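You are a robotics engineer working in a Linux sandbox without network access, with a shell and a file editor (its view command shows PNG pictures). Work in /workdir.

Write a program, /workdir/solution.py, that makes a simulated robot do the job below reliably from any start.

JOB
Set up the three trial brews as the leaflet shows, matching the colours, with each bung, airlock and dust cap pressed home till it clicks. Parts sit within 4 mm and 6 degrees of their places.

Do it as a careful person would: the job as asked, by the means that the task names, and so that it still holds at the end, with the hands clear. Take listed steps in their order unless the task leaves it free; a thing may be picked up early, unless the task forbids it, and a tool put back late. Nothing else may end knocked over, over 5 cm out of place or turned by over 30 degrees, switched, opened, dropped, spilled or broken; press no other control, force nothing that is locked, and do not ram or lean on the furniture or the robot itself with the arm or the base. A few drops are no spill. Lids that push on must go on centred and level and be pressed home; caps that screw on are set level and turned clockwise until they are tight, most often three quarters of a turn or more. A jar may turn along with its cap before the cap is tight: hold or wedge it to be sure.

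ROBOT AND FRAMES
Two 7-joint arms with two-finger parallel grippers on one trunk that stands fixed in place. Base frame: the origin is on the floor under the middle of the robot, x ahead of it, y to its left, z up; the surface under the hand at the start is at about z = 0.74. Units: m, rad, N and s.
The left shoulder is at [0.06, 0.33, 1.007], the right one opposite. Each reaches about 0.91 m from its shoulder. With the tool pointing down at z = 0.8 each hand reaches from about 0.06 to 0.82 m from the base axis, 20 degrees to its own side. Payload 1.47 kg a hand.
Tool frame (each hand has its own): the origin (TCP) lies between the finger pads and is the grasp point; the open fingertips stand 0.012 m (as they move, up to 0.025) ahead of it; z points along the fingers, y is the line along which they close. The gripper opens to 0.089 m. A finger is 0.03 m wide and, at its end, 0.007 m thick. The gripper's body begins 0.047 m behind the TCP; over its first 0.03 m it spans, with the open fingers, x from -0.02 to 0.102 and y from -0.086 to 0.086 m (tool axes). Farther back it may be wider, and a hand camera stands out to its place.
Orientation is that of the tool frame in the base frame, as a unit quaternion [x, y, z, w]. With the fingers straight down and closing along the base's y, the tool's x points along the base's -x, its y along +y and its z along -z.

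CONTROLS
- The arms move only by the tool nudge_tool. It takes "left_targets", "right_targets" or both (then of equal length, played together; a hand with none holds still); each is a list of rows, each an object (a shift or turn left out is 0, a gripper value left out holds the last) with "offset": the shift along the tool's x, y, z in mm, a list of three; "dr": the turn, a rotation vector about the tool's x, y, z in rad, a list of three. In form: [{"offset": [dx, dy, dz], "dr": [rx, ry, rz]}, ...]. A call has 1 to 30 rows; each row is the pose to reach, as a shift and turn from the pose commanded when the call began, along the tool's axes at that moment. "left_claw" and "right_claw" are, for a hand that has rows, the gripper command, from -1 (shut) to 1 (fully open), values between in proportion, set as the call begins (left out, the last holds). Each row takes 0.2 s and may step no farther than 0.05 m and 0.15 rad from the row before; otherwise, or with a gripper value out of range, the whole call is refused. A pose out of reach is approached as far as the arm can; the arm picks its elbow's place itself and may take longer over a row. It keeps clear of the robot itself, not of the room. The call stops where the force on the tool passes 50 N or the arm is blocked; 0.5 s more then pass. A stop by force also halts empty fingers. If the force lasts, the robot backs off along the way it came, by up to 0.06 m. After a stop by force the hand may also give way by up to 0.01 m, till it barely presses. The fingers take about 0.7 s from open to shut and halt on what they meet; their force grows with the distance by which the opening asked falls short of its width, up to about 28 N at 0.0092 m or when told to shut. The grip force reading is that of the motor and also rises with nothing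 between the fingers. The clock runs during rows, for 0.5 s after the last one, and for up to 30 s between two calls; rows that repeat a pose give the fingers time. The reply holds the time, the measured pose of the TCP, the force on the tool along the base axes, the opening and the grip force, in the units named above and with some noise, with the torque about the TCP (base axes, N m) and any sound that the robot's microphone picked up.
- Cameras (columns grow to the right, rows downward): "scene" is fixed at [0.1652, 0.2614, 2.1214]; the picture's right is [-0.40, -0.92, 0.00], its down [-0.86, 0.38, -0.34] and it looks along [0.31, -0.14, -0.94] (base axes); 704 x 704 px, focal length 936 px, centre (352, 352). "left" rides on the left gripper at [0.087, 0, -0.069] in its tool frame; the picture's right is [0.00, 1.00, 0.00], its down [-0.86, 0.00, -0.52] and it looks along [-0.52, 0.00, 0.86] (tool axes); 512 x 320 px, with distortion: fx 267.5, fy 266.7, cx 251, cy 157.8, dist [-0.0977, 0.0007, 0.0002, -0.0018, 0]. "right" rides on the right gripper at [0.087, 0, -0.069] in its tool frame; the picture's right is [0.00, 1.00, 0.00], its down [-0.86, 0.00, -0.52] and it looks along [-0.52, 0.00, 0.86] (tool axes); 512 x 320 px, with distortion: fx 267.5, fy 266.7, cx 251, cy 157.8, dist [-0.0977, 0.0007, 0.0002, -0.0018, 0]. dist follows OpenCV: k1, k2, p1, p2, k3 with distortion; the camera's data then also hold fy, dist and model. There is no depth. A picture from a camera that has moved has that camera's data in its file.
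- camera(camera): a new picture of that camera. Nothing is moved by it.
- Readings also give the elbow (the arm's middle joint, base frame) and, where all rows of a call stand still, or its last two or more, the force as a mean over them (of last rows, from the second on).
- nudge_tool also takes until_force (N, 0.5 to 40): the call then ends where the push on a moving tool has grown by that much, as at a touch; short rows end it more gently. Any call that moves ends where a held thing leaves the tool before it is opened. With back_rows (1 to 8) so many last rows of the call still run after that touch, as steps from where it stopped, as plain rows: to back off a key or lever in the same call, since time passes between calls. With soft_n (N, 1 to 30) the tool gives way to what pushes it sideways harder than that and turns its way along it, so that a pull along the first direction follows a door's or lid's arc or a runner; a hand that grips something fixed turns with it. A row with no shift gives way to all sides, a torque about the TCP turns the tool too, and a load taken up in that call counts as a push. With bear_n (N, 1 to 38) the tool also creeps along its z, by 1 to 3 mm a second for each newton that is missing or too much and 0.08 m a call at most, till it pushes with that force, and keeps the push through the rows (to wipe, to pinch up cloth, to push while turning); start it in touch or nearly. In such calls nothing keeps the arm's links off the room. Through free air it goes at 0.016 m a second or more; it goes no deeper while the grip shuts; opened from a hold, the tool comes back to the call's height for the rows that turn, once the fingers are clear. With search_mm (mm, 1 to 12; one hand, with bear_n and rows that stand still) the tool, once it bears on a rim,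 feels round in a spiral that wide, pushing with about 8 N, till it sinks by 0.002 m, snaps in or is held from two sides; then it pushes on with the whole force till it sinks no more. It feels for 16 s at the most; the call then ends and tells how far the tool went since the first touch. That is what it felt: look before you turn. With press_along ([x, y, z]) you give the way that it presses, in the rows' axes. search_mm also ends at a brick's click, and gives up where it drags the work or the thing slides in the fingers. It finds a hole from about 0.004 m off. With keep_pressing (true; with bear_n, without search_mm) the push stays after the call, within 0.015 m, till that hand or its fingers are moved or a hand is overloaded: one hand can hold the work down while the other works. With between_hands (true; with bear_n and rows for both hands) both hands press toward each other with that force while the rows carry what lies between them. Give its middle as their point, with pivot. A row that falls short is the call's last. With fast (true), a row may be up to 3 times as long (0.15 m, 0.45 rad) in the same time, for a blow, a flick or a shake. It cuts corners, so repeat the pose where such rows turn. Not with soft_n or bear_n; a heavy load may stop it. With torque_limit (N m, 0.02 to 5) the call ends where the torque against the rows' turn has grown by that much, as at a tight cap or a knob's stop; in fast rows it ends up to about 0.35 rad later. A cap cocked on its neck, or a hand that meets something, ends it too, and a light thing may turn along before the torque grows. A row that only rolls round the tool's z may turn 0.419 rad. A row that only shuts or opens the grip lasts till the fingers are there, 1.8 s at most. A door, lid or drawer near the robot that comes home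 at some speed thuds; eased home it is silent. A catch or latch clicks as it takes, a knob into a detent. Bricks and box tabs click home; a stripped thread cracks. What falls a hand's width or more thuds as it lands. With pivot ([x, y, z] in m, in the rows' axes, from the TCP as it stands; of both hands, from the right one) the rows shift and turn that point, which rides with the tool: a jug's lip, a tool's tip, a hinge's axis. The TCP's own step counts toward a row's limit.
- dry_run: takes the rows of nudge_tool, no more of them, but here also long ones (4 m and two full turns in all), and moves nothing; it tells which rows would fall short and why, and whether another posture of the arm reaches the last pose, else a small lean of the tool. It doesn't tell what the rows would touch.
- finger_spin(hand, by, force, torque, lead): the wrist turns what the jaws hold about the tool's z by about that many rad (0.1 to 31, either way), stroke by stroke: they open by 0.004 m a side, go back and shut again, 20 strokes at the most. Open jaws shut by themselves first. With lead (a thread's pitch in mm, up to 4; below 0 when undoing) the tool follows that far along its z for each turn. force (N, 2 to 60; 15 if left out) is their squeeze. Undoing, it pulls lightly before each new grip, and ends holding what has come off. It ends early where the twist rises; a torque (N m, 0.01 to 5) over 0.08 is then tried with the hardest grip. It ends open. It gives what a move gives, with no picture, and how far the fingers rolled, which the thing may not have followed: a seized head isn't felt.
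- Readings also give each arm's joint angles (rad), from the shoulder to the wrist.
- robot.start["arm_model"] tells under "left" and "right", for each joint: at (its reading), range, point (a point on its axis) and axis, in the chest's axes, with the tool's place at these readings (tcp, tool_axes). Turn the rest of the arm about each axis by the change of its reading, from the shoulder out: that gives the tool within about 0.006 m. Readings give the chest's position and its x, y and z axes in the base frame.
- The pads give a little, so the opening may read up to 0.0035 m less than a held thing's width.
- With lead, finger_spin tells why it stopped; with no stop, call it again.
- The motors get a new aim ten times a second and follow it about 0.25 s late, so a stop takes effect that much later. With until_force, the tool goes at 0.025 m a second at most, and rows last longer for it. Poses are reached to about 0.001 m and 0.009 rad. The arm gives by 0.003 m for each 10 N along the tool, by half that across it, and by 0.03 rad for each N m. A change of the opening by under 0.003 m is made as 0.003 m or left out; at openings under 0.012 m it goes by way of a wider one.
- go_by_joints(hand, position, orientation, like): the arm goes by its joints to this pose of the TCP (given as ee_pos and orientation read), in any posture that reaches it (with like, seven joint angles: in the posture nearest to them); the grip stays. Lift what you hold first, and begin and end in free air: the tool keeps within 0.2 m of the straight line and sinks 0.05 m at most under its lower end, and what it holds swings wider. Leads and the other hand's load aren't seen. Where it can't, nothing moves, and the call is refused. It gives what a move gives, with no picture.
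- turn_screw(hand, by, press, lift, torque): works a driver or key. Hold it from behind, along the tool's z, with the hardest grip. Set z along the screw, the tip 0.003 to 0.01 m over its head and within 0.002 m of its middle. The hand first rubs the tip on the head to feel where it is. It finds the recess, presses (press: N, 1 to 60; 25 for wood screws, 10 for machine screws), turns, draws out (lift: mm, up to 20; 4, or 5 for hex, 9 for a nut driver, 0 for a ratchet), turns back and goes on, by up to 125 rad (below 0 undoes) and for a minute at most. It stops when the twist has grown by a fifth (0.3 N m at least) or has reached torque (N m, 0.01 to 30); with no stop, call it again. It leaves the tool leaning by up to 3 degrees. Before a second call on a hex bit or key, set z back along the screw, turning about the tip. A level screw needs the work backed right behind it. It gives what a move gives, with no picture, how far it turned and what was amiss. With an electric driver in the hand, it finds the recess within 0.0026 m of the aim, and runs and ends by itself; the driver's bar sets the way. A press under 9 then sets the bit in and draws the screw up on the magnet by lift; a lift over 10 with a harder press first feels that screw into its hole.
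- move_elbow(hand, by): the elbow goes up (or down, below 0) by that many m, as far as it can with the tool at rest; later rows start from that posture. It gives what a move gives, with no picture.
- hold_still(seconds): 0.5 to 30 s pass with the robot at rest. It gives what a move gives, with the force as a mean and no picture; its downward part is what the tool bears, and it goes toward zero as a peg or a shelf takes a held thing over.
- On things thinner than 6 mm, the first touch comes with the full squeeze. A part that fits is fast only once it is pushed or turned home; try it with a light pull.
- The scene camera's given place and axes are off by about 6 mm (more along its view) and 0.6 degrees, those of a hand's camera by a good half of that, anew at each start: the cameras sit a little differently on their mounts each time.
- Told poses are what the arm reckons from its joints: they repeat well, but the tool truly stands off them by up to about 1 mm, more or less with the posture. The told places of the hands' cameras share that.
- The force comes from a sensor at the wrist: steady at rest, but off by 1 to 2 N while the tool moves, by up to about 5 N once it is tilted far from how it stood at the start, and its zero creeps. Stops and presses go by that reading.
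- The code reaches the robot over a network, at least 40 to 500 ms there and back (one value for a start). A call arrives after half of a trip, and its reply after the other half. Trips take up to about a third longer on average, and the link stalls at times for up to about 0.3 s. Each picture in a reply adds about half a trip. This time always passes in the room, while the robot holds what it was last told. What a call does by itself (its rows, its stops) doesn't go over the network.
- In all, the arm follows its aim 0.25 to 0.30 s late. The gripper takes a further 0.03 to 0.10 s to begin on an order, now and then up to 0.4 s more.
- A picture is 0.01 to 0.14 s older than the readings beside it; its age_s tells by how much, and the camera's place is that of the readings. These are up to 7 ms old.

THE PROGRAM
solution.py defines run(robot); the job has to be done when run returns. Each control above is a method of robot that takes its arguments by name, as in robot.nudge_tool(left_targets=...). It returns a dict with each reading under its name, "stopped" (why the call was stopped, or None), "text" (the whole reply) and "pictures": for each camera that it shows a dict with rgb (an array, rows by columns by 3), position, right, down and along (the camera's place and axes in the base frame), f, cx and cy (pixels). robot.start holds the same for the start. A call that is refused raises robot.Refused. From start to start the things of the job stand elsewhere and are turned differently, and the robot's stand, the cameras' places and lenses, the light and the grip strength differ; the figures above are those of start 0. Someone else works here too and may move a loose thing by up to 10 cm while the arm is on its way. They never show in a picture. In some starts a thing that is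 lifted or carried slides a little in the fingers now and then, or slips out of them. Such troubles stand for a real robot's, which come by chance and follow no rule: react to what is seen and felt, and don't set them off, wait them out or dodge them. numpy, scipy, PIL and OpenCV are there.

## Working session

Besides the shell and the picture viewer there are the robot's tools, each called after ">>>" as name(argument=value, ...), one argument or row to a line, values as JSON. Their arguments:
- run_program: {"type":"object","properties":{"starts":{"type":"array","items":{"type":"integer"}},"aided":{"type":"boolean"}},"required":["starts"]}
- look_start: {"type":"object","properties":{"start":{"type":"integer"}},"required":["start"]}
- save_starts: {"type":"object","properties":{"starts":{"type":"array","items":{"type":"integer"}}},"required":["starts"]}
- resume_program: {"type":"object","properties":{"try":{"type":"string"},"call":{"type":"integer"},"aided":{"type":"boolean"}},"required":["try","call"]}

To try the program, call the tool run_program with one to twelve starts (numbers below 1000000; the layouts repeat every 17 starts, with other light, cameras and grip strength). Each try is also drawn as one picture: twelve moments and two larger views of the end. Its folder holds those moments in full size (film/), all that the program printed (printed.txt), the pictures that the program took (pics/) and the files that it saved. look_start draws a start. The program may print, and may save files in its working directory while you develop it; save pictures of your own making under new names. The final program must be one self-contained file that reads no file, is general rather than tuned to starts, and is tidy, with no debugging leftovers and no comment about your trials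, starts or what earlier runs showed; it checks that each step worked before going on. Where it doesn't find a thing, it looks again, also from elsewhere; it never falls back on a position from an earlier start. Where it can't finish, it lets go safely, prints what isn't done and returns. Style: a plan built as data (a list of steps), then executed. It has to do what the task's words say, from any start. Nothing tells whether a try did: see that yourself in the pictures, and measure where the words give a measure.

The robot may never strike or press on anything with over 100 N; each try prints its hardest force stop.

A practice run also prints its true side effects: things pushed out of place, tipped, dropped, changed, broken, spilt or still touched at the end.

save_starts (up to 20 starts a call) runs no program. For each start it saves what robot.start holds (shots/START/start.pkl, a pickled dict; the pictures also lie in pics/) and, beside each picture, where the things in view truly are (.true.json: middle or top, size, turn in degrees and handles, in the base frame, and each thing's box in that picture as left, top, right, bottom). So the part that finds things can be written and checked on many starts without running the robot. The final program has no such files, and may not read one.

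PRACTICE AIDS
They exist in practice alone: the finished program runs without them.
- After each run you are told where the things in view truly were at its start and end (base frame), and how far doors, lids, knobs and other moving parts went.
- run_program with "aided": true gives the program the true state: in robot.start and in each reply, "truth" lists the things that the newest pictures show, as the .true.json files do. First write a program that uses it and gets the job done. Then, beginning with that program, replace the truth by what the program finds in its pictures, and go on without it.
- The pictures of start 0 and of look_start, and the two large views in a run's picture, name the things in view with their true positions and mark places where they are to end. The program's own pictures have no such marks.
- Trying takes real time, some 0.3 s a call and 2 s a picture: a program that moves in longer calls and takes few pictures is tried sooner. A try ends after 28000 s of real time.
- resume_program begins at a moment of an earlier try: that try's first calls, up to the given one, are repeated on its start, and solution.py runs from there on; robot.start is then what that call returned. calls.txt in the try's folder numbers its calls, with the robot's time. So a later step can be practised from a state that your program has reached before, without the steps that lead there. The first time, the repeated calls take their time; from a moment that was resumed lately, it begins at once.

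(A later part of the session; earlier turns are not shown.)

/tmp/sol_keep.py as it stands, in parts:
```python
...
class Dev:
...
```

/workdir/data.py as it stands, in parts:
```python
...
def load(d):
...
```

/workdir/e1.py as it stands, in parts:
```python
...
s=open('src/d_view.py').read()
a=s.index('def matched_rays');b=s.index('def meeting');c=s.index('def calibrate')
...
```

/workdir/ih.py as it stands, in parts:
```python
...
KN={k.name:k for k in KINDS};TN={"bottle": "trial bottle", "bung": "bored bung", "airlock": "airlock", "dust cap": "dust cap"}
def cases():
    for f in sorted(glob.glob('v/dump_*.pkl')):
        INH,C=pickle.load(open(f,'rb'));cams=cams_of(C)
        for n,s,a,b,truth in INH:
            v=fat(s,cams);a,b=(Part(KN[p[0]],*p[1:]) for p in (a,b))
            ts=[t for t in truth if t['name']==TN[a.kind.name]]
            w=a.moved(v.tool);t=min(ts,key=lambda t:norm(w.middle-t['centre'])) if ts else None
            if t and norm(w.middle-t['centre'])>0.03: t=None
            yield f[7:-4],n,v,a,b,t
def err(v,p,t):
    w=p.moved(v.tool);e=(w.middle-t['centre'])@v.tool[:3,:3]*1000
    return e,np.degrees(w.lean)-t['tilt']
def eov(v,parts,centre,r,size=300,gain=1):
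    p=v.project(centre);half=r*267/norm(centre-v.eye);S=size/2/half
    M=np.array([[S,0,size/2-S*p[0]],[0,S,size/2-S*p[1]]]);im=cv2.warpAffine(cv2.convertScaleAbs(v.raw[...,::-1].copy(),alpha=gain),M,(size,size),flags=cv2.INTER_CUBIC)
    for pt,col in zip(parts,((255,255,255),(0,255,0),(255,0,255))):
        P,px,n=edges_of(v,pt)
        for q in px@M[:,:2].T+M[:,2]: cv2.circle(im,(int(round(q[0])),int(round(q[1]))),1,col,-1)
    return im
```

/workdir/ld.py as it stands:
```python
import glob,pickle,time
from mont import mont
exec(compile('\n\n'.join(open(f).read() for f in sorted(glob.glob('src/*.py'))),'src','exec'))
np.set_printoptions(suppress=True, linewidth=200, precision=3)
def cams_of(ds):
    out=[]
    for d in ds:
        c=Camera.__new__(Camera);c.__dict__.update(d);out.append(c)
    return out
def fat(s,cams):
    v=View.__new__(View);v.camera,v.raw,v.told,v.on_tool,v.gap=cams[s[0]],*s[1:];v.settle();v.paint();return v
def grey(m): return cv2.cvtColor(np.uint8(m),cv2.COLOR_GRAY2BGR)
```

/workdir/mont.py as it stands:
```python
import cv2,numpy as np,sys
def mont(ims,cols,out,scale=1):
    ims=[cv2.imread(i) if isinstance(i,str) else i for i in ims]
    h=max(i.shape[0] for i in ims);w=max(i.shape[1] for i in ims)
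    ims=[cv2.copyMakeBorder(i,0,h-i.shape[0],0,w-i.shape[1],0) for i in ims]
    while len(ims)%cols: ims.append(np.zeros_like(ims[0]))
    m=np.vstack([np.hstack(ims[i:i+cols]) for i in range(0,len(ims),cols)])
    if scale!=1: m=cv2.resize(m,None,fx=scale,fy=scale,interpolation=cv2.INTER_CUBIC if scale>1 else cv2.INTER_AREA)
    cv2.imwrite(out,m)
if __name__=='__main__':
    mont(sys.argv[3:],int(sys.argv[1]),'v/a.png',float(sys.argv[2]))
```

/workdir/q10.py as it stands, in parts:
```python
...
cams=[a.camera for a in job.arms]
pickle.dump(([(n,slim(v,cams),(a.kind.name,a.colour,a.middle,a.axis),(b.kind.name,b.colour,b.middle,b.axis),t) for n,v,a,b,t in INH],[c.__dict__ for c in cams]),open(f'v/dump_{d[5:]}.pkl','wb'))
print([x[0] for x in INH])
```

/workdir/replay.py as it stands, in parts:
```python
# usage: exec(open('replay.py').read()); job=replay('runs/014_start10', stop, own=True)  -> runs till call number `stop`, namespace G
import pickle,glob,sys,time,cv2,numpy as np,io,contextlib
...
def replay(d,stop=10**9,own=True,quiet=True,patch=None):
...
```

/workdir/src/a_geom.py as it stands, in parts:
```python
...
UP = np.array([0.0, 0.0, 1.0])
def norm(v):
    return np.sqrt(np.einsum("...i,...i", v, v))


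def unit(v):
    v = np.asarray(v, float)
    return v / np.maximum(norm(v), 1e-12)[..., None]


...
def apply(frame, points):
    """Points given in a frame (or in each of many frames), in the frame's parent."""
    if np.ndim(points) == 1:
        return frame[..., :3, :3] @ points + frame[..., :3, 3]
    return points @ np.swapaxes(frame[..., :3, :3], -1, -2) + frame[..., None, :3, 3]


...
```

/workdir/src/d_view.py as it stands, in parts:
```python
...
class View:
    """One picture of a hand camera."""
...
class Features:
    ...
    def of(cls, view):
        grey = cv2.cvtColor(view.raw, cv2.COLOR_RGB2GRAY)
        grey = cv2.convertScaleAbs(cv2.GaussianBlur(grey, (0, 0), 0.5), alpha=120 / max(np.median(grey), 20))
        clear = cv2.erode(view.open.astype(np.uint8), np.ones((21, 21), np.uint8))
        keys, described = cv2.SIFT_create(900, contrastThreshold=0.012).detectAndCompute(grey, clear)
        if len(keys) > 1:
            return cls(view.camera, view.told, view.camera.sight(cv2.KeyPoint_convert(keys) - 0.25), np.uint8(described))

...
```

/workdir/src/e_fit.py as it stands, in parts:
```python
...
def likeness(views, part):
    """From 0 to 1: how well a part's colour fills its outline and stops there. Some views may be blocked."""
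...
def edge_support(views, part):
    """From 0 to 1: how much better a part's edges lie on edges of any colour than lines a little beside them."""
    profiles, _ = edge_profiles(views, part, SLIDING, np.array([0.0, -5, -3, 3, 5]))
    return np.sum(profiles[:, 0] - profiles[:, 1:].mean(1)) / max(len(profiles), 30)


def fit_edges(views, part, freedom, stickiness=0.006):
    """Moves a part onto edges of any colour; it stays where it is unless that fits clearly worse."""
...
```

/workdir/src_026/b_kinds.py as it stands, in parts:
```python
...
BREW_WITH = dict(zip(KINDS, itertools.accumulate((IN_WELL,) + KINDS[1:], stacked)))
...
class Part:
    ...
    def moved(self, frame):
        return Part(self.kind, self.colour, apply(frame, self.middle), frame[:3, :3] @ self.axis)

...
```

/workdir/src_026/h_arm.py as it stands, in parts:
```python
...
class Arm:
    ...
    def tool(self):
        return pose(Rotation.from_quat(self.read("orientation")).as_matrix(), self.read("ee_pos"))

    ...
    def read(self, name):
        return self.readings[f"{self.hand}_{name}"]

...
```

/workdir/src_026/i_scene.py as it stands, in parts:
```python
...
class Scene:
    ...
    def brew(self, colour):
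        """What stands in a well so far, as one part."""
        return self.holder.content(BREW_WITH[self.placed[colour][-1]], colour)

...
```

View /workdir/runs/027_start45/film.png

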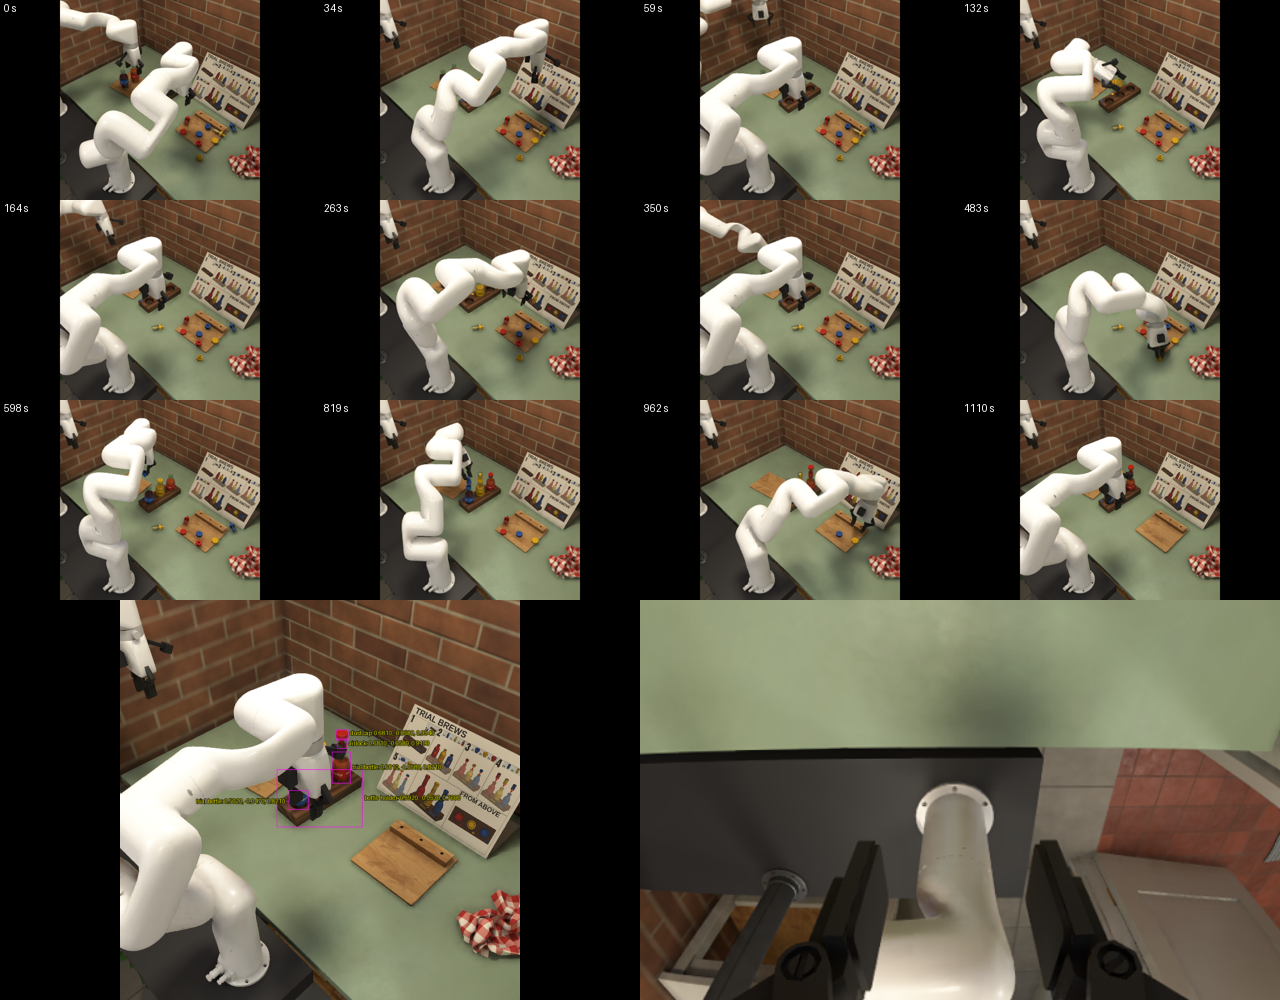

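```bash
cd /workdir && awk '$1>=170 && $1<=720' runs/027_start35/log.txt | grep -v "= solve" | cut -c1-220 | awk '/= probe/{c++; if(c>4 && c%8) next} {print}' | head -70
```

```text
 176   297  = prepare red bottle at [0.698, 0.478, 0.818] lean 0.0 az 0 | ERR [-0.5, -0.6, 0.5] tilt 0 cred 1.18  -0.6 l fam(0.116, 30, 1) c0.2(h0.1) lean30 az75 op48
 189   315  = look_past red bottle at [0.696, 0.479, 0.892] lean 0.3 az -29 | ERR [-0.7, -0.4, -0.3] tilt 0 in hand [-30.0, 0.2, 64.2] [ 0.497  0.    -0.868] gap 0.0316
 189   315  = take gap 0.0316 in hand [-30.0, 0.2, 64.2] [ 0.497  0.    -0.868]
 189   315  = replan l fam() c0.1(h0.0) lean30 az15 op49
 194   323  = look_past red bottle at [0.646, 0.039, 0.963] lean 4.1 az 16 | ERR [-7.2, -2.1, -4.0] tilt 0 in hand [-38.0, 0.3, 64.5] [ 0.559  0.    -0.829] gap 0.0316
 199   330  = look_past red bottle at [0.563, 0.25, 0.871] lean 4.2 az 11 | ERR [-7.0, -2.1, -4.2] tilt 0 in hand [-38.1, 0.3, 64.4] [ 0.561  0.    -0.828] gap 0.0316
 205   342  = probe 5.8 off [0.5, 0.3] F [0.4, 0.5, -2.7]
 209   347  = probe 5.5 off [-0.1, -0.2] F [-0.1, 0.5, -1.8]
 212   351  = probe 5.8 off [0.2, -0.4] F [0.6, 0.0, -2.5]
 216   357  = probe 5.5 off [0.1, -0.3] F [0.5, 0.2, -2.2]
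 232   378  = replan l fam() c0.1(h0.0) lean34 az15 op49
 236   383  = look_past red bottle at [0.556, 0.248, 0.864] lean 0.3 az -3 | ERR [-6.2, -2.0, -4.6] tilt 3 in hand [-38.3, 0.3, 64.2] [ 0.564  0.    -0.826] gap 0.0316
 240   389  = look_past red bottle at [0.576, -0.012, 0.923] lean 0.1 az -152 | ERR [-6.3, -0.0, -4.2] tilt 3 in hand [-38.3, 0.3, 64.3] [ 0.564  0.    -0.826] gap 0.0316
 244   396  = look_past red bottle at [0.766, 0.304, 0.917] lean 0.4 az -99 | ERR [-3.6, 5.6, -5.2] tilt 3 in hand [-38.1, 0.3, 64.4] [ 0.563  0.    -0.827] gap 0.0316
 250   407  = probe 5.3 off [-0.0, -0.1] F [0.1, -0.3, -3.3]
 281   449  = probe 4.9 off [0.1, -0.3] F [0.9, 0.2, -1.8]
 314   492  = probe 5.1 off [0.2, -0.2] F [0.4, 0.6, -2.2]
 316   495  = replan l fam() c0.1(h0.0) lean34 az15 op49
 321   501  = look_past red bottle at [0.651, 0.04, 0.966] lean 0.7 az 17 | ERR [-6.1, -2.1, -5.1] tilt 2 in hand [-38.9, 0.4, 63.9] [ 0.576  0.    -0.817] gap 0.0316
 325   508  = look_past red bottle at [0.555, 0.248, 0.864] lean 1.1 az 10 | ERR [-6.1, -2.4, -5.2] tilt 2 in hand [-38.9, 0.4, 63.9] [ 0.576 -0.    -0.818] gap 0.0316
 329   514  = look_past red bottle at [0.743, 0.002, 0.861] lean 0.9 az 16 | ERR [-6.0, -2.7, -5.0] tilt 2 in hand [-38.8, 0.4, 64.0] [ 0.576 -0.    -0.818] gap 0.0316
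 365   563  = probe 5.2 off [0.2, -0.3] F [0.0, 0.3, -2.1]
 401   608  = probe 5.8 off [0.2, 0.4] F [-0.1, 0.4, -1.7]
 407   617  TROUBLE in insert : the red bottle would not go in
 407   617 recover 
 407   617  set_aside 
 407   617   = replan l fam() c0.3(h0.0) lean35 az60 op49
 412   629 place red bottle
 422   644  = prepare red bottle at [0.444, 0.257, 0.808] lean 0.0 az 0 | ERR [0.1, 0.1, 0.5] tilt 0 cred 1.24  -0.5 l fam(0.116, 30, 1) c0.3(h0.1) lean30 az60 op48
 435   661  = look_past red bottle at [0.445, 0.259, 0.882] lean 0.1 az 178 | ERR [-0.3, -0.5, 1.2] tilt 0 in hand [-28.5, 0.3, 62.8] [ 0.499  0.    -0.867] gap 0.0316
 435   661  = take gap 0.0316 in hand [-28.5, 0.3, 62.8] [ 0.499  0.    -0.867]
 435   661  = replan l fam() c0.2(h0.0) lean30 az-0 op49
 439   668  = look_past red bottle at [0.632, 0.039, 0.96] lean 3.6 az 3 | ERR [-7.7, -0.6, -5.8] tilt 0 in hand [-38.4, 0.5, 65.0] [ 0.552  0.    -0.834] gap 0.0316
 445   676  = look_past red bottle at [0.672, 0.189, 0.889] lean 3.7 az 2 | ERR [-8.1, -0.6, -5.8] tilt 0 in hand [-38.4, 0.5, 65.0] [ 0.552  0.    -0.834] gap 0.0316
 477   720  = probe 7.4 off [0.4, 0.1] F [0.4, 0.9, -2.3]
 479   723  = replan l fam() c0.0(h0.0) lean34 az-0 op49
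 483   728  = look_past red bottle at [0.558, 0.248, 0.864] lean 0.1 az -81 | ERR [-7.5, -2.9, -5.6] tilt 4 in hand [-38.4, 0.5, 65.1] [ 0.552 -0.    -0.834] gap 0.0316
 487   734  = look_past red bottle at [0.578, -0.012, 0.923] lean 0.3 az -152 | ERR [-7.6, -1.2, -5.6] tilt 5 in hand [-38.3, 0.5, 65.1] [ 0.551 -0.    -0.834] gap 0.0316
 491   740  = look_past red bottle at [0.767, 0.302, 0.917] lean 0.2 az 79 | ERR [-5.0, 6.1, -6.0] tilt 5 in hand [-38.1, 0.5, 65.3] [ 0.55   0.    -0.835] gap 0.0316
 523   786  = probe 6.9 off [0.7, 0.2] F [0.2, 0.5, -2.0]
 557   837  = probe 6.9 off [0.1, 0.2] F [0.0, 0.9, -2.3]
 564   845  = replan l fam() c0.0(h0.0) lean33 az-0 op49
 568   850  = look_past red bottle at [0.72, 0.04, 0.896] lean 0.3 az 12 | ERR [-7.1, -0.4, -5.7] tilt 4 in hand [-38.4, 0.5, 65.0] [ 0.552  0.    -0.834] gap 0.0316
 573   856  = look_past red bottle at [0.558, 0.248, 0.865] lean 0.1 az 121 | ERR [-7.1, -2.2, -5.8] tilt 4 in hand [-38.4, 0.5, 65.0] [ 0.554  0.    -0.833] gap 0.0316
 576   860  = look_past red bottle at [0.839, 0.16, 0.897] lean 0.2 az -8 | ERR [-7.9, -0.2, -6.1] tilt 4 in hand [-38.4, 0.5, 65.0] [ 0.554  0.    -0.832] gap 0.0316
 606   902  = probe 6.9 off [0.3, 0.7] F [-0.2, 0.5, -1.9]
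 642   951  = probe 6.9 off [0.3, 0.1] F [0.2, 1.0, -2.3]
 653   964  TROUBLE in insert : the red bottle would not go in
 653   964 recover 
 653   964  set_aside 
 653   964   = replan l fam() c0.3(h0.0) lean34 az60 op49
 659   976 place red bottle
 669   992  = prepare red bottle at [0.444, 0.259, 0.808] lean 0.0 az 0 | ERR [-0.1, -0.6, 0.5] tilt 0 cred 1.25  -0.5 l fam(0.116, 30, 1) c0.3(h0.1) lean30 az60 op48
 681  1010  = look_past red bottle at [0.445, 0.26, 0.881] lean 0.0 az -68 | ERR [0.1, 0.2, 1.4] tilt 0 in hand [-28.1, 0.3, 63.1] [ 0.494 -0.    -0.869] gap 0.0316
 681  1010  = take gap 0.0316 in hand [-28.1, 0.3, 63.1] [ 0.494 -0.    -0.869]
 681  1010  = replan l fam() c0.2(h0.0) lean30 az-0 op49
 685  1017  = look_past red bottle at [0.639, 0.04, 0.967] lean 0.2 az -127 | ERR [0.3, -0.7, 0.9] tilt 0 in hand [-28.1, 0.3, 63.1] [ 0.493 -0.    -0.87 ] gap 0.0316
 690  1023  = look_past red bottle at [0.68, 0.189, 0.895] lean 0.1 az 95 | ERR [-0.1, -0.5, 1.4] tilt 0 in hand [-28.1, 0.4, 63.1] [ 0.495 -0.    -0.869] gap 0.0316
 704  1045 place red bung
 715  1061  = prepare red bung at [0.59, -0.237, 0.764] lean 0.0 az 0 | ERR [-0.8, -0.2, 0.0] tilt 0 cred 1.71  0.2 l fam(0.014, 30, 1) c1.0(h0.8) lean30 az-15 op46
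```

```bash
cd /workdir && awk '$1>=100 && $1<=430' runs/027_start37/log.txt | grep -v "= solve" | cut -c1-220 | awk '/= probe/{c++; if(c>4 && c%8) next} {print}' | head -50
```

```text
 103   194  = probe 26.1 off [0.3, 0.1] F [0.3, 0.8, -3.2]
 105   197 place red bottle
 115   212  = prepare red bottle at [0.7, 0.327, 0.818] lean 0.0 az 0 | ERR [-0.3, 0.5, 0.5] tilt 0 cred 1.08  -0.9 l fam(0.116, 15, 1) c0.1(h0.0) lean15 az0 op48
 126   227  = look_past red bottle at [0.7, 0.327, 0.893] lean 0.2 az 160 | ERR [-0.6, 0.8, 0.5] tilt 0 in hand [-13.6, -0.0, 66.5] [ 0.252  0.    -0.968] gap 0.0313
 126   227  = take gap 0.0313 in hand [-13.6, -0.0, 66.5] [ 0.252  0.    -0.968]
 126   227  = replan l fam() c0.1(h0.0) lean15 az-30 op48
 131   233  = look_past red bottle at [0.599, 0.036, 0.897] lean 0.6 az 154 | ERR [0.2, -0.1, 0.8] tilt 1 in hand [-13.0, -0.0, 66.6] [ 0.242  0.    -0.97 ] gap 0.0307
 134   237  = look_past red bottle at [0.604, -0.038, 0.931] lean 0.5 az 155 | ERR [-0.4, 0.5, 1.4] tilt 1 in hand [-13.0, -0.0, 66.6] [ 0.241  0.    -0.97 ] gap 0.0307
 138   246  = probe 24.6 off [0.5, -0.4] F [0.6, -0.3, -2.2]
 140   250 place blue bottle
 149   262  = prepare blue bottle at [0.624, 0.24, 0.818] lean 0.0 az 0 | ERR [-0.8, 0.7, 0.5] tilt 0 cred 1.26  -0.5 l fam(0.116, 30, 1) c0.3(h0.1) lean30 az15 op48
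 162   280  = look_past blue bottle at [0.624, 0.24, 0.892] lean 0.4 az -155 | ERR [-0.8, 0.1, -0.5] tilt 0 in hand [-31.3, 0.1, 63.5] [ 0.489  0.    -0.872] gap 0.0316
 162   280  = take gap 0.0316 in hand [-31.3, 0.1, 63.5] [ 0.489  0.    -0.872]
 162   280  = replan l fam() c0.2(h0.0) lean29 az-30 op49
 166   284  = look_past blue bottle at [0.56, -0.097, 0.862] lean 0.4 az 143 | ERR [-0.8, 0.6, 0.5] tilt 0 in hand [-30.8, -0.0, 63.8] [ 0.483  0.    -0.876] gap 0.0316
 170   288  = look_past blue bottle at [0.578, -0.212, 0.89] lean 3.5 az -29 | ERR [-6.6, 4.0, -5.6] tilt 0 in hand [-40.0, 0.1, 65.4] [ 0.541  0.    -0.841] gap 0.0316
 176   297  = probe 7.0 off [0.0, 0.2] F [0.7, -0.2, -2.0]
 181   303  = probe 6.9 off [-0.5, -0.7] F [0.0, 0.6, -1.8]
 199   327  = probe 7.3 off [0.3, -0.3] F [-0.2, 0.1, -2.1]
 204   334  = replan l fam() c0.0(h0.0) lean33 az-30 op49
 208   338  = look_past blue bottle at [0.48, -0.162, 0.869] lean 0.7 az -37 | ERR [-5.2, 4.9, -6.3] tilt 3 in hand [-40.4, 0.1, 65.1] [ 0.552  0.    -0.834] gap 0.0316
 212   342  = look_past blue bottle at [0.584, 0.02, 0.864] lean 0.8 az -23 | ERR [-7.5, 1.8, -6.0] tilt 3 in hand [-40.5, 0.1, 65.1] [ 0.552  0.    -0.834] gap 0.0316
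 215   345  = look_past blue bottle at [0.546, 0.003, 0.864] lean 0.7 az 7 | ERR [-7.3, -0.0, -6.6] tilt 3 in hand [-40.5, 0.2, 65.1] [ 0.552  0.    -0.834] gap 0.0316
 245   388  = probe 6.8 off [0.7, 0.1] F [0.2, 0.6, -1.9]
 279   429  = probe 6.4 off [0.7, -0.2] F [0.0, 0.2, -1.7]
 288   440  = replan l fam() c0.0(h0.0) lean33 az-30 op49
 292   444  = look_past blue bottle at [0.579, -0.143, 0.896] lean 0.3 az -36 | ERR [-5.9, 3.7, -6.5] tilt 3 in hand [-40.6, 0.2, 65.0] [ 0.552  0.    -0.834] gap 0.0316
 296   448  = look_past blue bottle at [0.573, -0.072, 0.861] lean 0.4 az -32 | ERR [-6.5, 3.0, -6.1] tilt 3 in hand [-40.7, 0.2, 65.0] [ 0.554 -0.    -0.832] gap 0.0316
 300   453  = look_past blue bottle at [0.53, -0.149, 0.862] lean 0.4 az -34 | ERR [-6.4, 3.2, -6.4] tilt 3 in hand [-40.7, 0.2, 65.0] [ 0.554  0.    -0.832] gap 0.0316
 324   486  = probe 6.8 off [0.2, -0.2] F [-0.1, -0.2, -1.9]
 356   527  = probe 8.0 off [0.1, 1.4] F [-0.2, 1.2, -3.3]
 369   544  TROUBLE in insert : the blue bottle would not go in
 369   544 recover 
 369   544  set_aside 
 369   544   = replan l fam() c0.2(h0.0) lean34 az-90 op48
 374   554 place blue bottle
 383   570  = prepare blue bottle at [0.443, -0.257, 0.808] lean 0.0 az 0 | ERR [-0.6, 0.2, 0.5] tilt 0 cred 1.35  -0.5 l fam(0.116, 30, 1) c0.3(h0.1) lean30 az-120 op48
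 396   586  = look_past blue bottle at [0.442, -0.258, 0.882] lean 0.3 az 17 | ERR [-0.7, 0.5, 1.5] tilt 0 in hand [-29.5, -0.1, 63.0] [ 0.494 -0.    -0.869] gap 0.0313
 396   586  = take gap 0.0313 in hand [-29.5, -0.1, 63.0] [ 0.494 -0.    -0.869]
 396   586  = replan l fam() c0.1(h0.0) lean30 az-45 op48
 400   590  = look_past blue bottle at [0.564, -0.143, 0.862] lean 0.1 az -59 | ERR [-0.3, 0.5, 1.7] tilt 0 in hand [-29.7, -0.1, 62.8] [ 0.495 -0.    -0.869] gap 0.0313
 403   593  = look_past blue bottle at [0.557, -0.093, 0.862] lean 0.1 az -53 | ERR [-0.4, 0.6, 1.7] tilt 0 in hand [-29.6, -0.1, 62.8] [ 0.494 -0.    -0.869] gap 0.0313
 411   607 place red bung
 422   627  = prepare red bung at [0.591, -0.446, 0.757] lean 87.6 az 174 | ERR [-0.2, 0.5, 1.8] tilt 90 cred 1.68  0.7 r fam(0.014, 90, -1) c1.2(h1.0) lean2 az174 op46
```

```bash
cd /workdir && cat > q12.py <<'EOF'
exec(open('replay.py').read())
import sys
d=sys.argv[1]
BR=[];INH=[];CAMS=[];IDX={}
def slim(v):
    key=(id(v.camera),v.frame_error.tobytes())
    if key not in IDX:
        IDX[key]=len(CAMS);CAMS.append(dict(v.camera.__dict__,error=v.frame_error))
    return (IDX[key],v.raw,v.told,v.on_tool,v.gap)
def P(a): return a and (a.kind.name,a.colour,a.middle,a.axis)
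def patch():
    global fit_in_hand
    inner=fit_in_hand;st=View.settle
    def settle(v): st(v);v.frame_error=v.camera.error.copy()
    View.settle=settle
    def f(view,held):
        r=inner(view,held); INH.append((Dev.n,slim(view),P(held),P(r),list(Dev.fresh))); return r
    fit_in_hand=f
    fb=Scene.fit_brew
    def g(s,views,brew):
        r=fb(s,views,brew); near=s.of(views,brew)
        BR.append((Dev.n,[(slim(v),np.packbits(v.open>0)) for v in near],list(BREW_WITH.values()).index(brew.kind),P(brew),P(r),[t for ts in Dev.truth.values() for t in ts],list(Dev.fresh))); return r
    Scene.fit_brew=g
job=replay(d,10**9,patch=patch)
pickle.dump((INH,CAMS),open(f'v/dump_{d[5:]}.pkl','wb'));pickle.dump((BR,CAMS),open(f'v/brew_{d[5:]}.pkl','wb'))
print(d,len(INH),len(BR),Dev.n)
EOF
(for s in 35 34 38 40 42; do OMP_NUM_THREADS=1 python3 q12.py runs/027_start$s; done > v/l1.txt 2>&1 &) ; for s in 37 45 50 47 48; do OMP_NUM_THREADS=1 python3 q12.py runs/027_start$s; done; sleep 20; cat v/l1.txt
```

```text
runs/027_start37 46 12 877
runs/027_start45 41 14 740
runs/027_start50 47 17 702
runs/027_start47 36 12 585
Still running in the background as job /tmp/bash_jobs.1000/29ef9236ef80 (pid 9349).
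```

```bash
cd /workdir; cat v/l1.txt; cat > q11.py <<'EOF'
exec(open('ih.py').read())
ims=[]
for run,ns in (('027_start35',(189,194,439)),('027_start37',(170,))):
    INH,C=pickle.load(open(f'v/dump_{run}.pkl','rb'));cams=cams_of(C)
    for n,s,a,b,truth in INH:
        if n not in ns: continue
        v=fat(s,cams);a,b=(Part(KN[p[0]],*p[1:]) for p in (a,b))
        A,B=a.moved(v.tool),b.moved(v.tool)
        print(n,a.colour,a.middle*1000,a.axis,b.middle*1000,b.axis,edge_support([v],A),edge_support([v],B),likeness([v],A),likeness([v],B))
        ims+=[eov(v,[],A.middle,0.065,400,1.3),eov(v,[A,B],A.middle,0.065,400,1.3)]
mont(ims,4,'v/a.png',1.0)
EOF
python3 q11.py
```

```text
runs/027_start35 57 13 1211
runs/027_start34 39 12 702
runs/027_start38 38 14 629
runs/027_start40 37 13 609
runs/027_start42 39 12 704
189 red [-30.281   0.     64.024] [ 0.498 -0.    -0.867] [-30.029   0.186  64.229] [ 0.497  0.    -0.868] 0.16481537 0.20880677 0.3478649228112531 0.346579030539171
194 red [-30.029   0.186  64.229] [ 0.497  0.    -0.868] [-38.026   0.306  64.465] [ 0.559  0.    -0.829] 0.16772792 0.30556774 0.4064339650546738 0.42904166774225666
439 red [-28.458   0.277  62.839] [ 0.499  0.    -0.867] [-38.431   0.498  64.987] [ 0.552  0.    -0.834] 0.20568112 0.351298 0.44089177702751303 0.4805493742126147
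170 blue [-30.773  -0.005  63.844] [ 0.483  0.    -0.876] [-39.983   0.129  65.443] [ 0.541  0.    -0.841] 0.21399231 0.3608426 0.4512034550365811 0.4636572933438587
```

View /workdir/v/a.png

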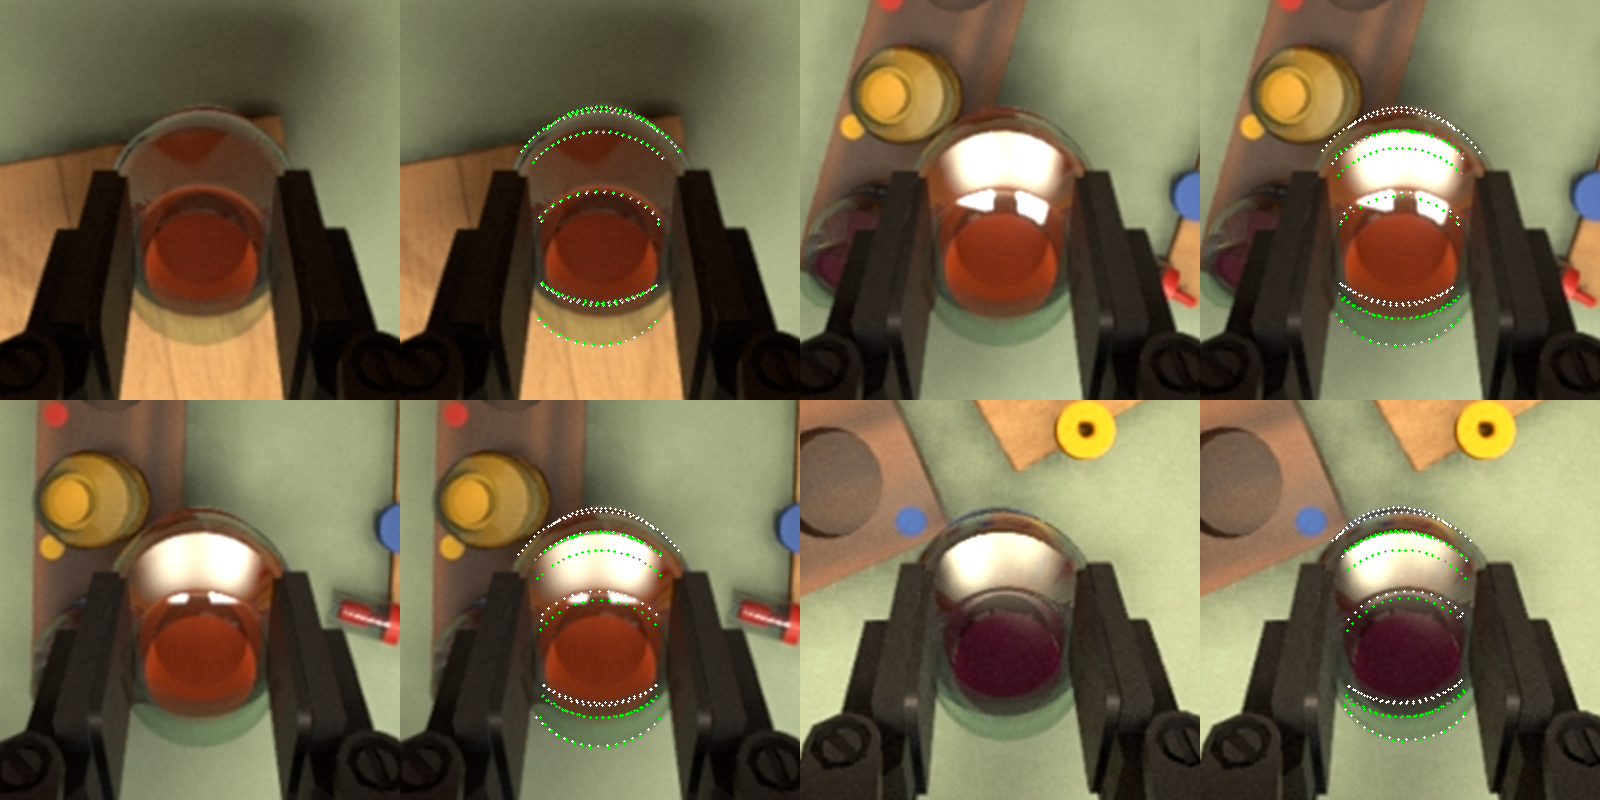

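```bash
cd /workdir && cat > q18.py <<'EOF'
exec(open('ih.py').read())
import sys
def cases2(kind):
    for f in sorted(glob.glob('v/dump_*.pkl')):
        INH,C=pickle.load(open(f,'rb'));cams=cams_of(C)
        for n,s,a,b,truth in INH:
            if a[0]!=kind: continue
            v=fat(s,cams);a,b=(Part(KN[p[0]],*p[1:]) for p in (a,b))
            ts=[t for t in truth if t['name']==TN[a.kind.name]]
            w=a.moved(v.tool);t=min(ts,key=lambda t:norm(w.middle-t['centre'])) if ts else None
            if t and norm(w.middle-t['centre'])>0.03: t=None
            yield f[7:-4],n,v,a,b,t
last=None;N=0
for d,n,view,a,b,t in cases2('bottle'):
    p=mine if last is not None and np.allclose(last.middle,a.middle) else a
    last=b;N+=1
    part, jaws = p.moved(view.tool), view.tool[:3, 1]
    sight, lever = unit(part.middle - view.eye), part.middle - apply(view.tool, 0.012 * UP)
    ways = np.array([np.r_[np.cross(jaws, sight), 0, 0, 0], np.r_[jaws, 0, 0, 0], np.r_[np.cross(jaws, lever), np.cross(jaws, part.axis)], np.r_[sight, 0, 0, 0]])
    trimmed = fit_edges([view], part, ways[:3] * np.array([[0.0015], [0.0005], [0.02]]))
    slid = fit_edges([view], part, ways * np.array([[0.006], [0.0005], [0.15], [0.005]]), 0.003)
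    m=edge_support([view], slid)-edge_support([view], trimmed)
    inv=np.linalg.inv(view.tool);mine=trimmed.moved(inv)
    if t:
        e0,t0=err(view,mine,t);e1,t1=err(view,slid.moved(inv),t)
        if m>0.07 or norm(e0)>3.5: print(d,n,p.colour,'gap',round(view.gap,3),'along',round(abs(sight@part.axis),2),'margin %.2f sup %.2f'%(m,edge_support([view], trimmed)),'trim',e0.round(0),round(t0),'slid',e1.round(0),round(t1))
        if m>0.12 and norm(e1)<norm(e0): mine=slid.moved(inv)
print(N)
EOF
python3 q18.py
```

```text
019_start11 101 red gap 0.031 along 0.98 margin 0.09 sup 0.19 trim [ 0. -0. -2.] -1 slid [ 1. -0. -7.] 3
019_start2 66 blue gap 0.057 along 0.88 margin 0.08 sup 0.33 trim [ 1. -0. -2.] -1 slid [-0. -0. -1.] 0
019_start2 69 blue gap 0.057 along 0.88 margin 0.08 sup 0.29 trim [ 1. -0. -2.] -1 slid [ 0. -0. -1.] 0
019_start2 132 yellow gap 0.057 along 0.33 margin 0.07 sup 0.31 trim [ 0.  2. -1.] 0 slid [-1.  2. -0.] 0
019_start2 140 yellow gap 0.057 along 0.34 margin 0.09 sup 0.27 trim [-0.  1. -2.] 1 slid [-1.  1. -1.] 1
019_start2 143 yellow gap 0.057 along 0.34 margin 0.09 sup 0.28 trim [-1.  0. -1.] 1 slid [-2.  0. -1.] 0
019_start2 178 yellow gap 0.057 along 0.34 margin 0.10 sup 0.27 trim [-1.  0. -2.] 0 slid [-1.  1. -1.] 0
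019_start2 181 yellow gap 0.057 along 0.34 margin 0.07 sup 0.28 trim [ 0.  0. -1.] 0 slid [-1.  0. -1.] 0
019_start7 137 yellow gap 0.03 along 0.92 margin 0.08 sup 0.17 trim [ 2. -0. -5.] 1 slid [ 0.  0. -1.] 0
019_start7 142 yellow gap 0.03 along 0.93 margin 0.08 sup 0.20 trim [ 2.  0. -5.] 1 slid [ 0.  0. -0.] 0
019_start8 61 red gap 0.058 along 0.96 margin 0.16 sup 0.13 trim [ 1. -1. -2.] 0 slid [ 1. -0. -0.] 0
019_start8 66 red gap 0.057 along 0.97 margin 0.13 sup 0.20 trim [-0.  0. -1.] 0 slid [-1.  0. -1.] 0
019_start8 107 blue gap 0.057 along 0.88 margin 0.09 sup 0.26 trim [-1. -0. -1.] 0 slid [-1. -0. -1.] -1
019_start8 111 blue gap 0.057 along 0.88 margin 0.09 sup 0.33 trim [-1. -1. -2.] -1 slid [-1. -1. -1.] -1
020_start13 60 yellow gap 0.057 along 0.9 margin 0.08 sup 0.18 trim [-1.  1. -1.] 0 slid [-0.  1. -1.] 0
020_start13 65 yellow gap 0.057 along 0.9 margin 0.13 sup 0.24 trim [-1.  1. -1.] 0 slid [ 0.  1. -2.] 0
020_start13 68 yellow gap 0.057 along 0.9 margin 0.15 sup 0.25 trim [-0.  0. -1.] 0 slid [ 0.  0. -2.] 0
020_start9 67 red gap 0.031 along 0.98 margin 0.09 sup 0.19 trim [ 0.  1. -0.] 0 slid [-8.  1.  1.] 4
026_start17 120 blue gap 0.058 along 0.96 margin 0.14 sup 0.13 trim [-1. -0.  1.] -1 slid [ 1. -0. -4.] 0
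026_start17 128 blue gap 0.058 along 0.96 margin 0.12 sup 0.13 trim [-1.  0.  2.] 1 slid [ 1. -0. -2.] 1
026_start17 206 yellow gap 0.032 along 0.94 margin 0.07 sup 0.16 trim [-1. -1.  0.] -1 slid [ 1. -1. -2.] -1
026_start19 96 blue gap 0.057 along 0.89 margin 0.10 sup 0.28 trim [-1. -1. -2.] -1 slid [-1. -1. -1.] -1
026_start19 99 blue gap 0.057 along 0.89 margin 0.10 sup 0.29 trim [ 0. -0. -1.] -1 slid [-0. -0. -1.] -1
026_start19 156 yellow gap 0.057 along 0.97 margin 0.21 sup 0.17 trim [ 1.  0. -2.] 0 slid [ 1. -0. -1.] 0
026_start23 68 blue gap 0.057 along 0.42 margin 0.14 sup 0.18 trim [ 5. -1. -7.] -3 slid [ 1.  0. -1.] 0
026_start24 93 blue gap 0.057 along 0.89 margin 0.16 sup 0.19 trim [ 1.  2. -2.] 0 slid [-3.  1. -0.] 0
026_start24 96 blue gap 0.057 along 0.89 margin 0.26 sup 0.16 trim [ 2.  2. -2.] 1 slid [-2.  2. -1.] 0
026_start24 179 yellow gap 0.03 along 0.86 margin 0.07 sup 0.23 trim [ 2.  1. -1.] -1 slid [1. 1. 1.] 1
026_start24 184 yellow gap 0.03 along 0.86 margin 0.08 sup 0.25 trim [ 1.  2. -1.] -1 slid [0. 2. 1.] 0
027_start34 120 blue gap 0.058 along 0.98 margin 0.07 sup 0.24 trim [-0.  0. -2.] 0 slid [-1. -0. -1.] 0
027_start34 129 blue gap 0.058 along 0.98 margin 0.13 sup 0.22 trim [-0.  1. -2.] 0 slid [-1.  1. -1.] 0
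027_start35 86 blue gap 0.057 along 0.89 margin 0.14 sup 0.18 trim [-1.  0. -0.] -1 slid [ 0.  0. -1.] 0
027_start35 90 blue gap 0.057 along 0.9 margin 0.15 sup 0.28 trim [-1.  1. -0.] 0 slid [-1.  1. -1.] 0
027_start35 194 red gap 0.032 along 0.98 margin 0.14 sup 0.16 trim [-1.  0. -1.] 0 slid [-9.  0. -0.] 4
027_start35 199 red gap 0.032 along 0.98 margin 0.10 sup 0.23 trim [-0.  0. -0.] 0 slid [-9.  0.  1.] 4
027_start35 435 red gap 0.032 along 0.98 margin 0.08 sup 0.25 trim [ 0. -0. -1.] 0 slid [-10.   0.   1.] 4
027_start35 439 red gap 0.032 along 0.98 margin 0.14 sup 0.21 trim [ 0.  0. -1.] 0 slid [-10.   1.   1.] 4
027_start35 568 red gap 0.032 along 0.98 margin 0.15 sup 0.17 trim [-0.  0. -2.] -2 slid [-9.  1.  1.] -3
027_start35 685 red gap 0.032 along 0.98 margin 0.12 sup 0.22 trim [ 1.  1. -1.] 0 slid [-9.  1.  1.] 4
027_start37 166 blue gap 0.032 along 0.98 margin 0.10 sup 0.23 trim [-1. -0. -1.] 0 slid [-10.   0.   0.] 4
027_start37 170 blue gap 0.032 along 0.98 margin 0.15 sup 0.22 trim [-0. -0. -1.] 0 slid [-9. -0.  1.] 3
027_start37 215 blue gap 0.032 along 0.98 margin 0.10 sup 0.18 trim [-1. -0. -0.] 0 slid [ 1.  0. -6.] -3
027_start37 292 blue gap 0.032 along 0.98 margin 0.07 sup 0.23 trim [-1. -0. -0.] 0 slid [-10.  -0.   2.] -3
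027_start38 67 red gap 0.057 along 0.88 margin 0.08 sup 0.35 trim [-0.  1. -2.] 0 slid [-1.  1. -1.] 0
027_start42 121 red gap 0.058 along 0.97 margin 0.08 sup 0.17 trim [-0. -0.  1.] -1 slid [ 0. -0. -0.] 0
027_start42 129 red gap 0.058 along 0.97 margin 0.16 sup 0.21 trim [-2. -0.  0.] -1 slid [-1. -0. -1.] -1
027_start42 173 blue gap 0.058 along 0.88 margin 0.08 sup 0.20 trim [-1. -0.  0.] -3 slid [ 0. -1. -1.] 0
027_start42 177 blue gap 0.058 along 0.9 margin 0.17 sup 0.20 trim [-2. -0. -0.] -3 slid [-1.  0. -1.] 0
027_start45 215 red gap 0.031 along 0.98 margin 0.04 sup 0.23 trim [ 2. -0. -3.] 0 slid [ 1. -0. -1.] 1
027_start47 68 yellow gap 0.057 along 0.98 margin 0.08 sup 0.28 trim [-1.  1. -0.] 0 slid [-1.  1. -1.] 0
027_start48 149 yellow gap 0.057 along 0.97 margin 0.09 sup 0.22 trim [-2. -1. -1.] -1 slid [-0. -1. -2.] -1
027_start48 153 yellow gap 0.057 along 0.97 margin 0.10 sup 0.23 trim [-2. -0. -1.] -1 slid [-0. -1. -2.] -1
319
```

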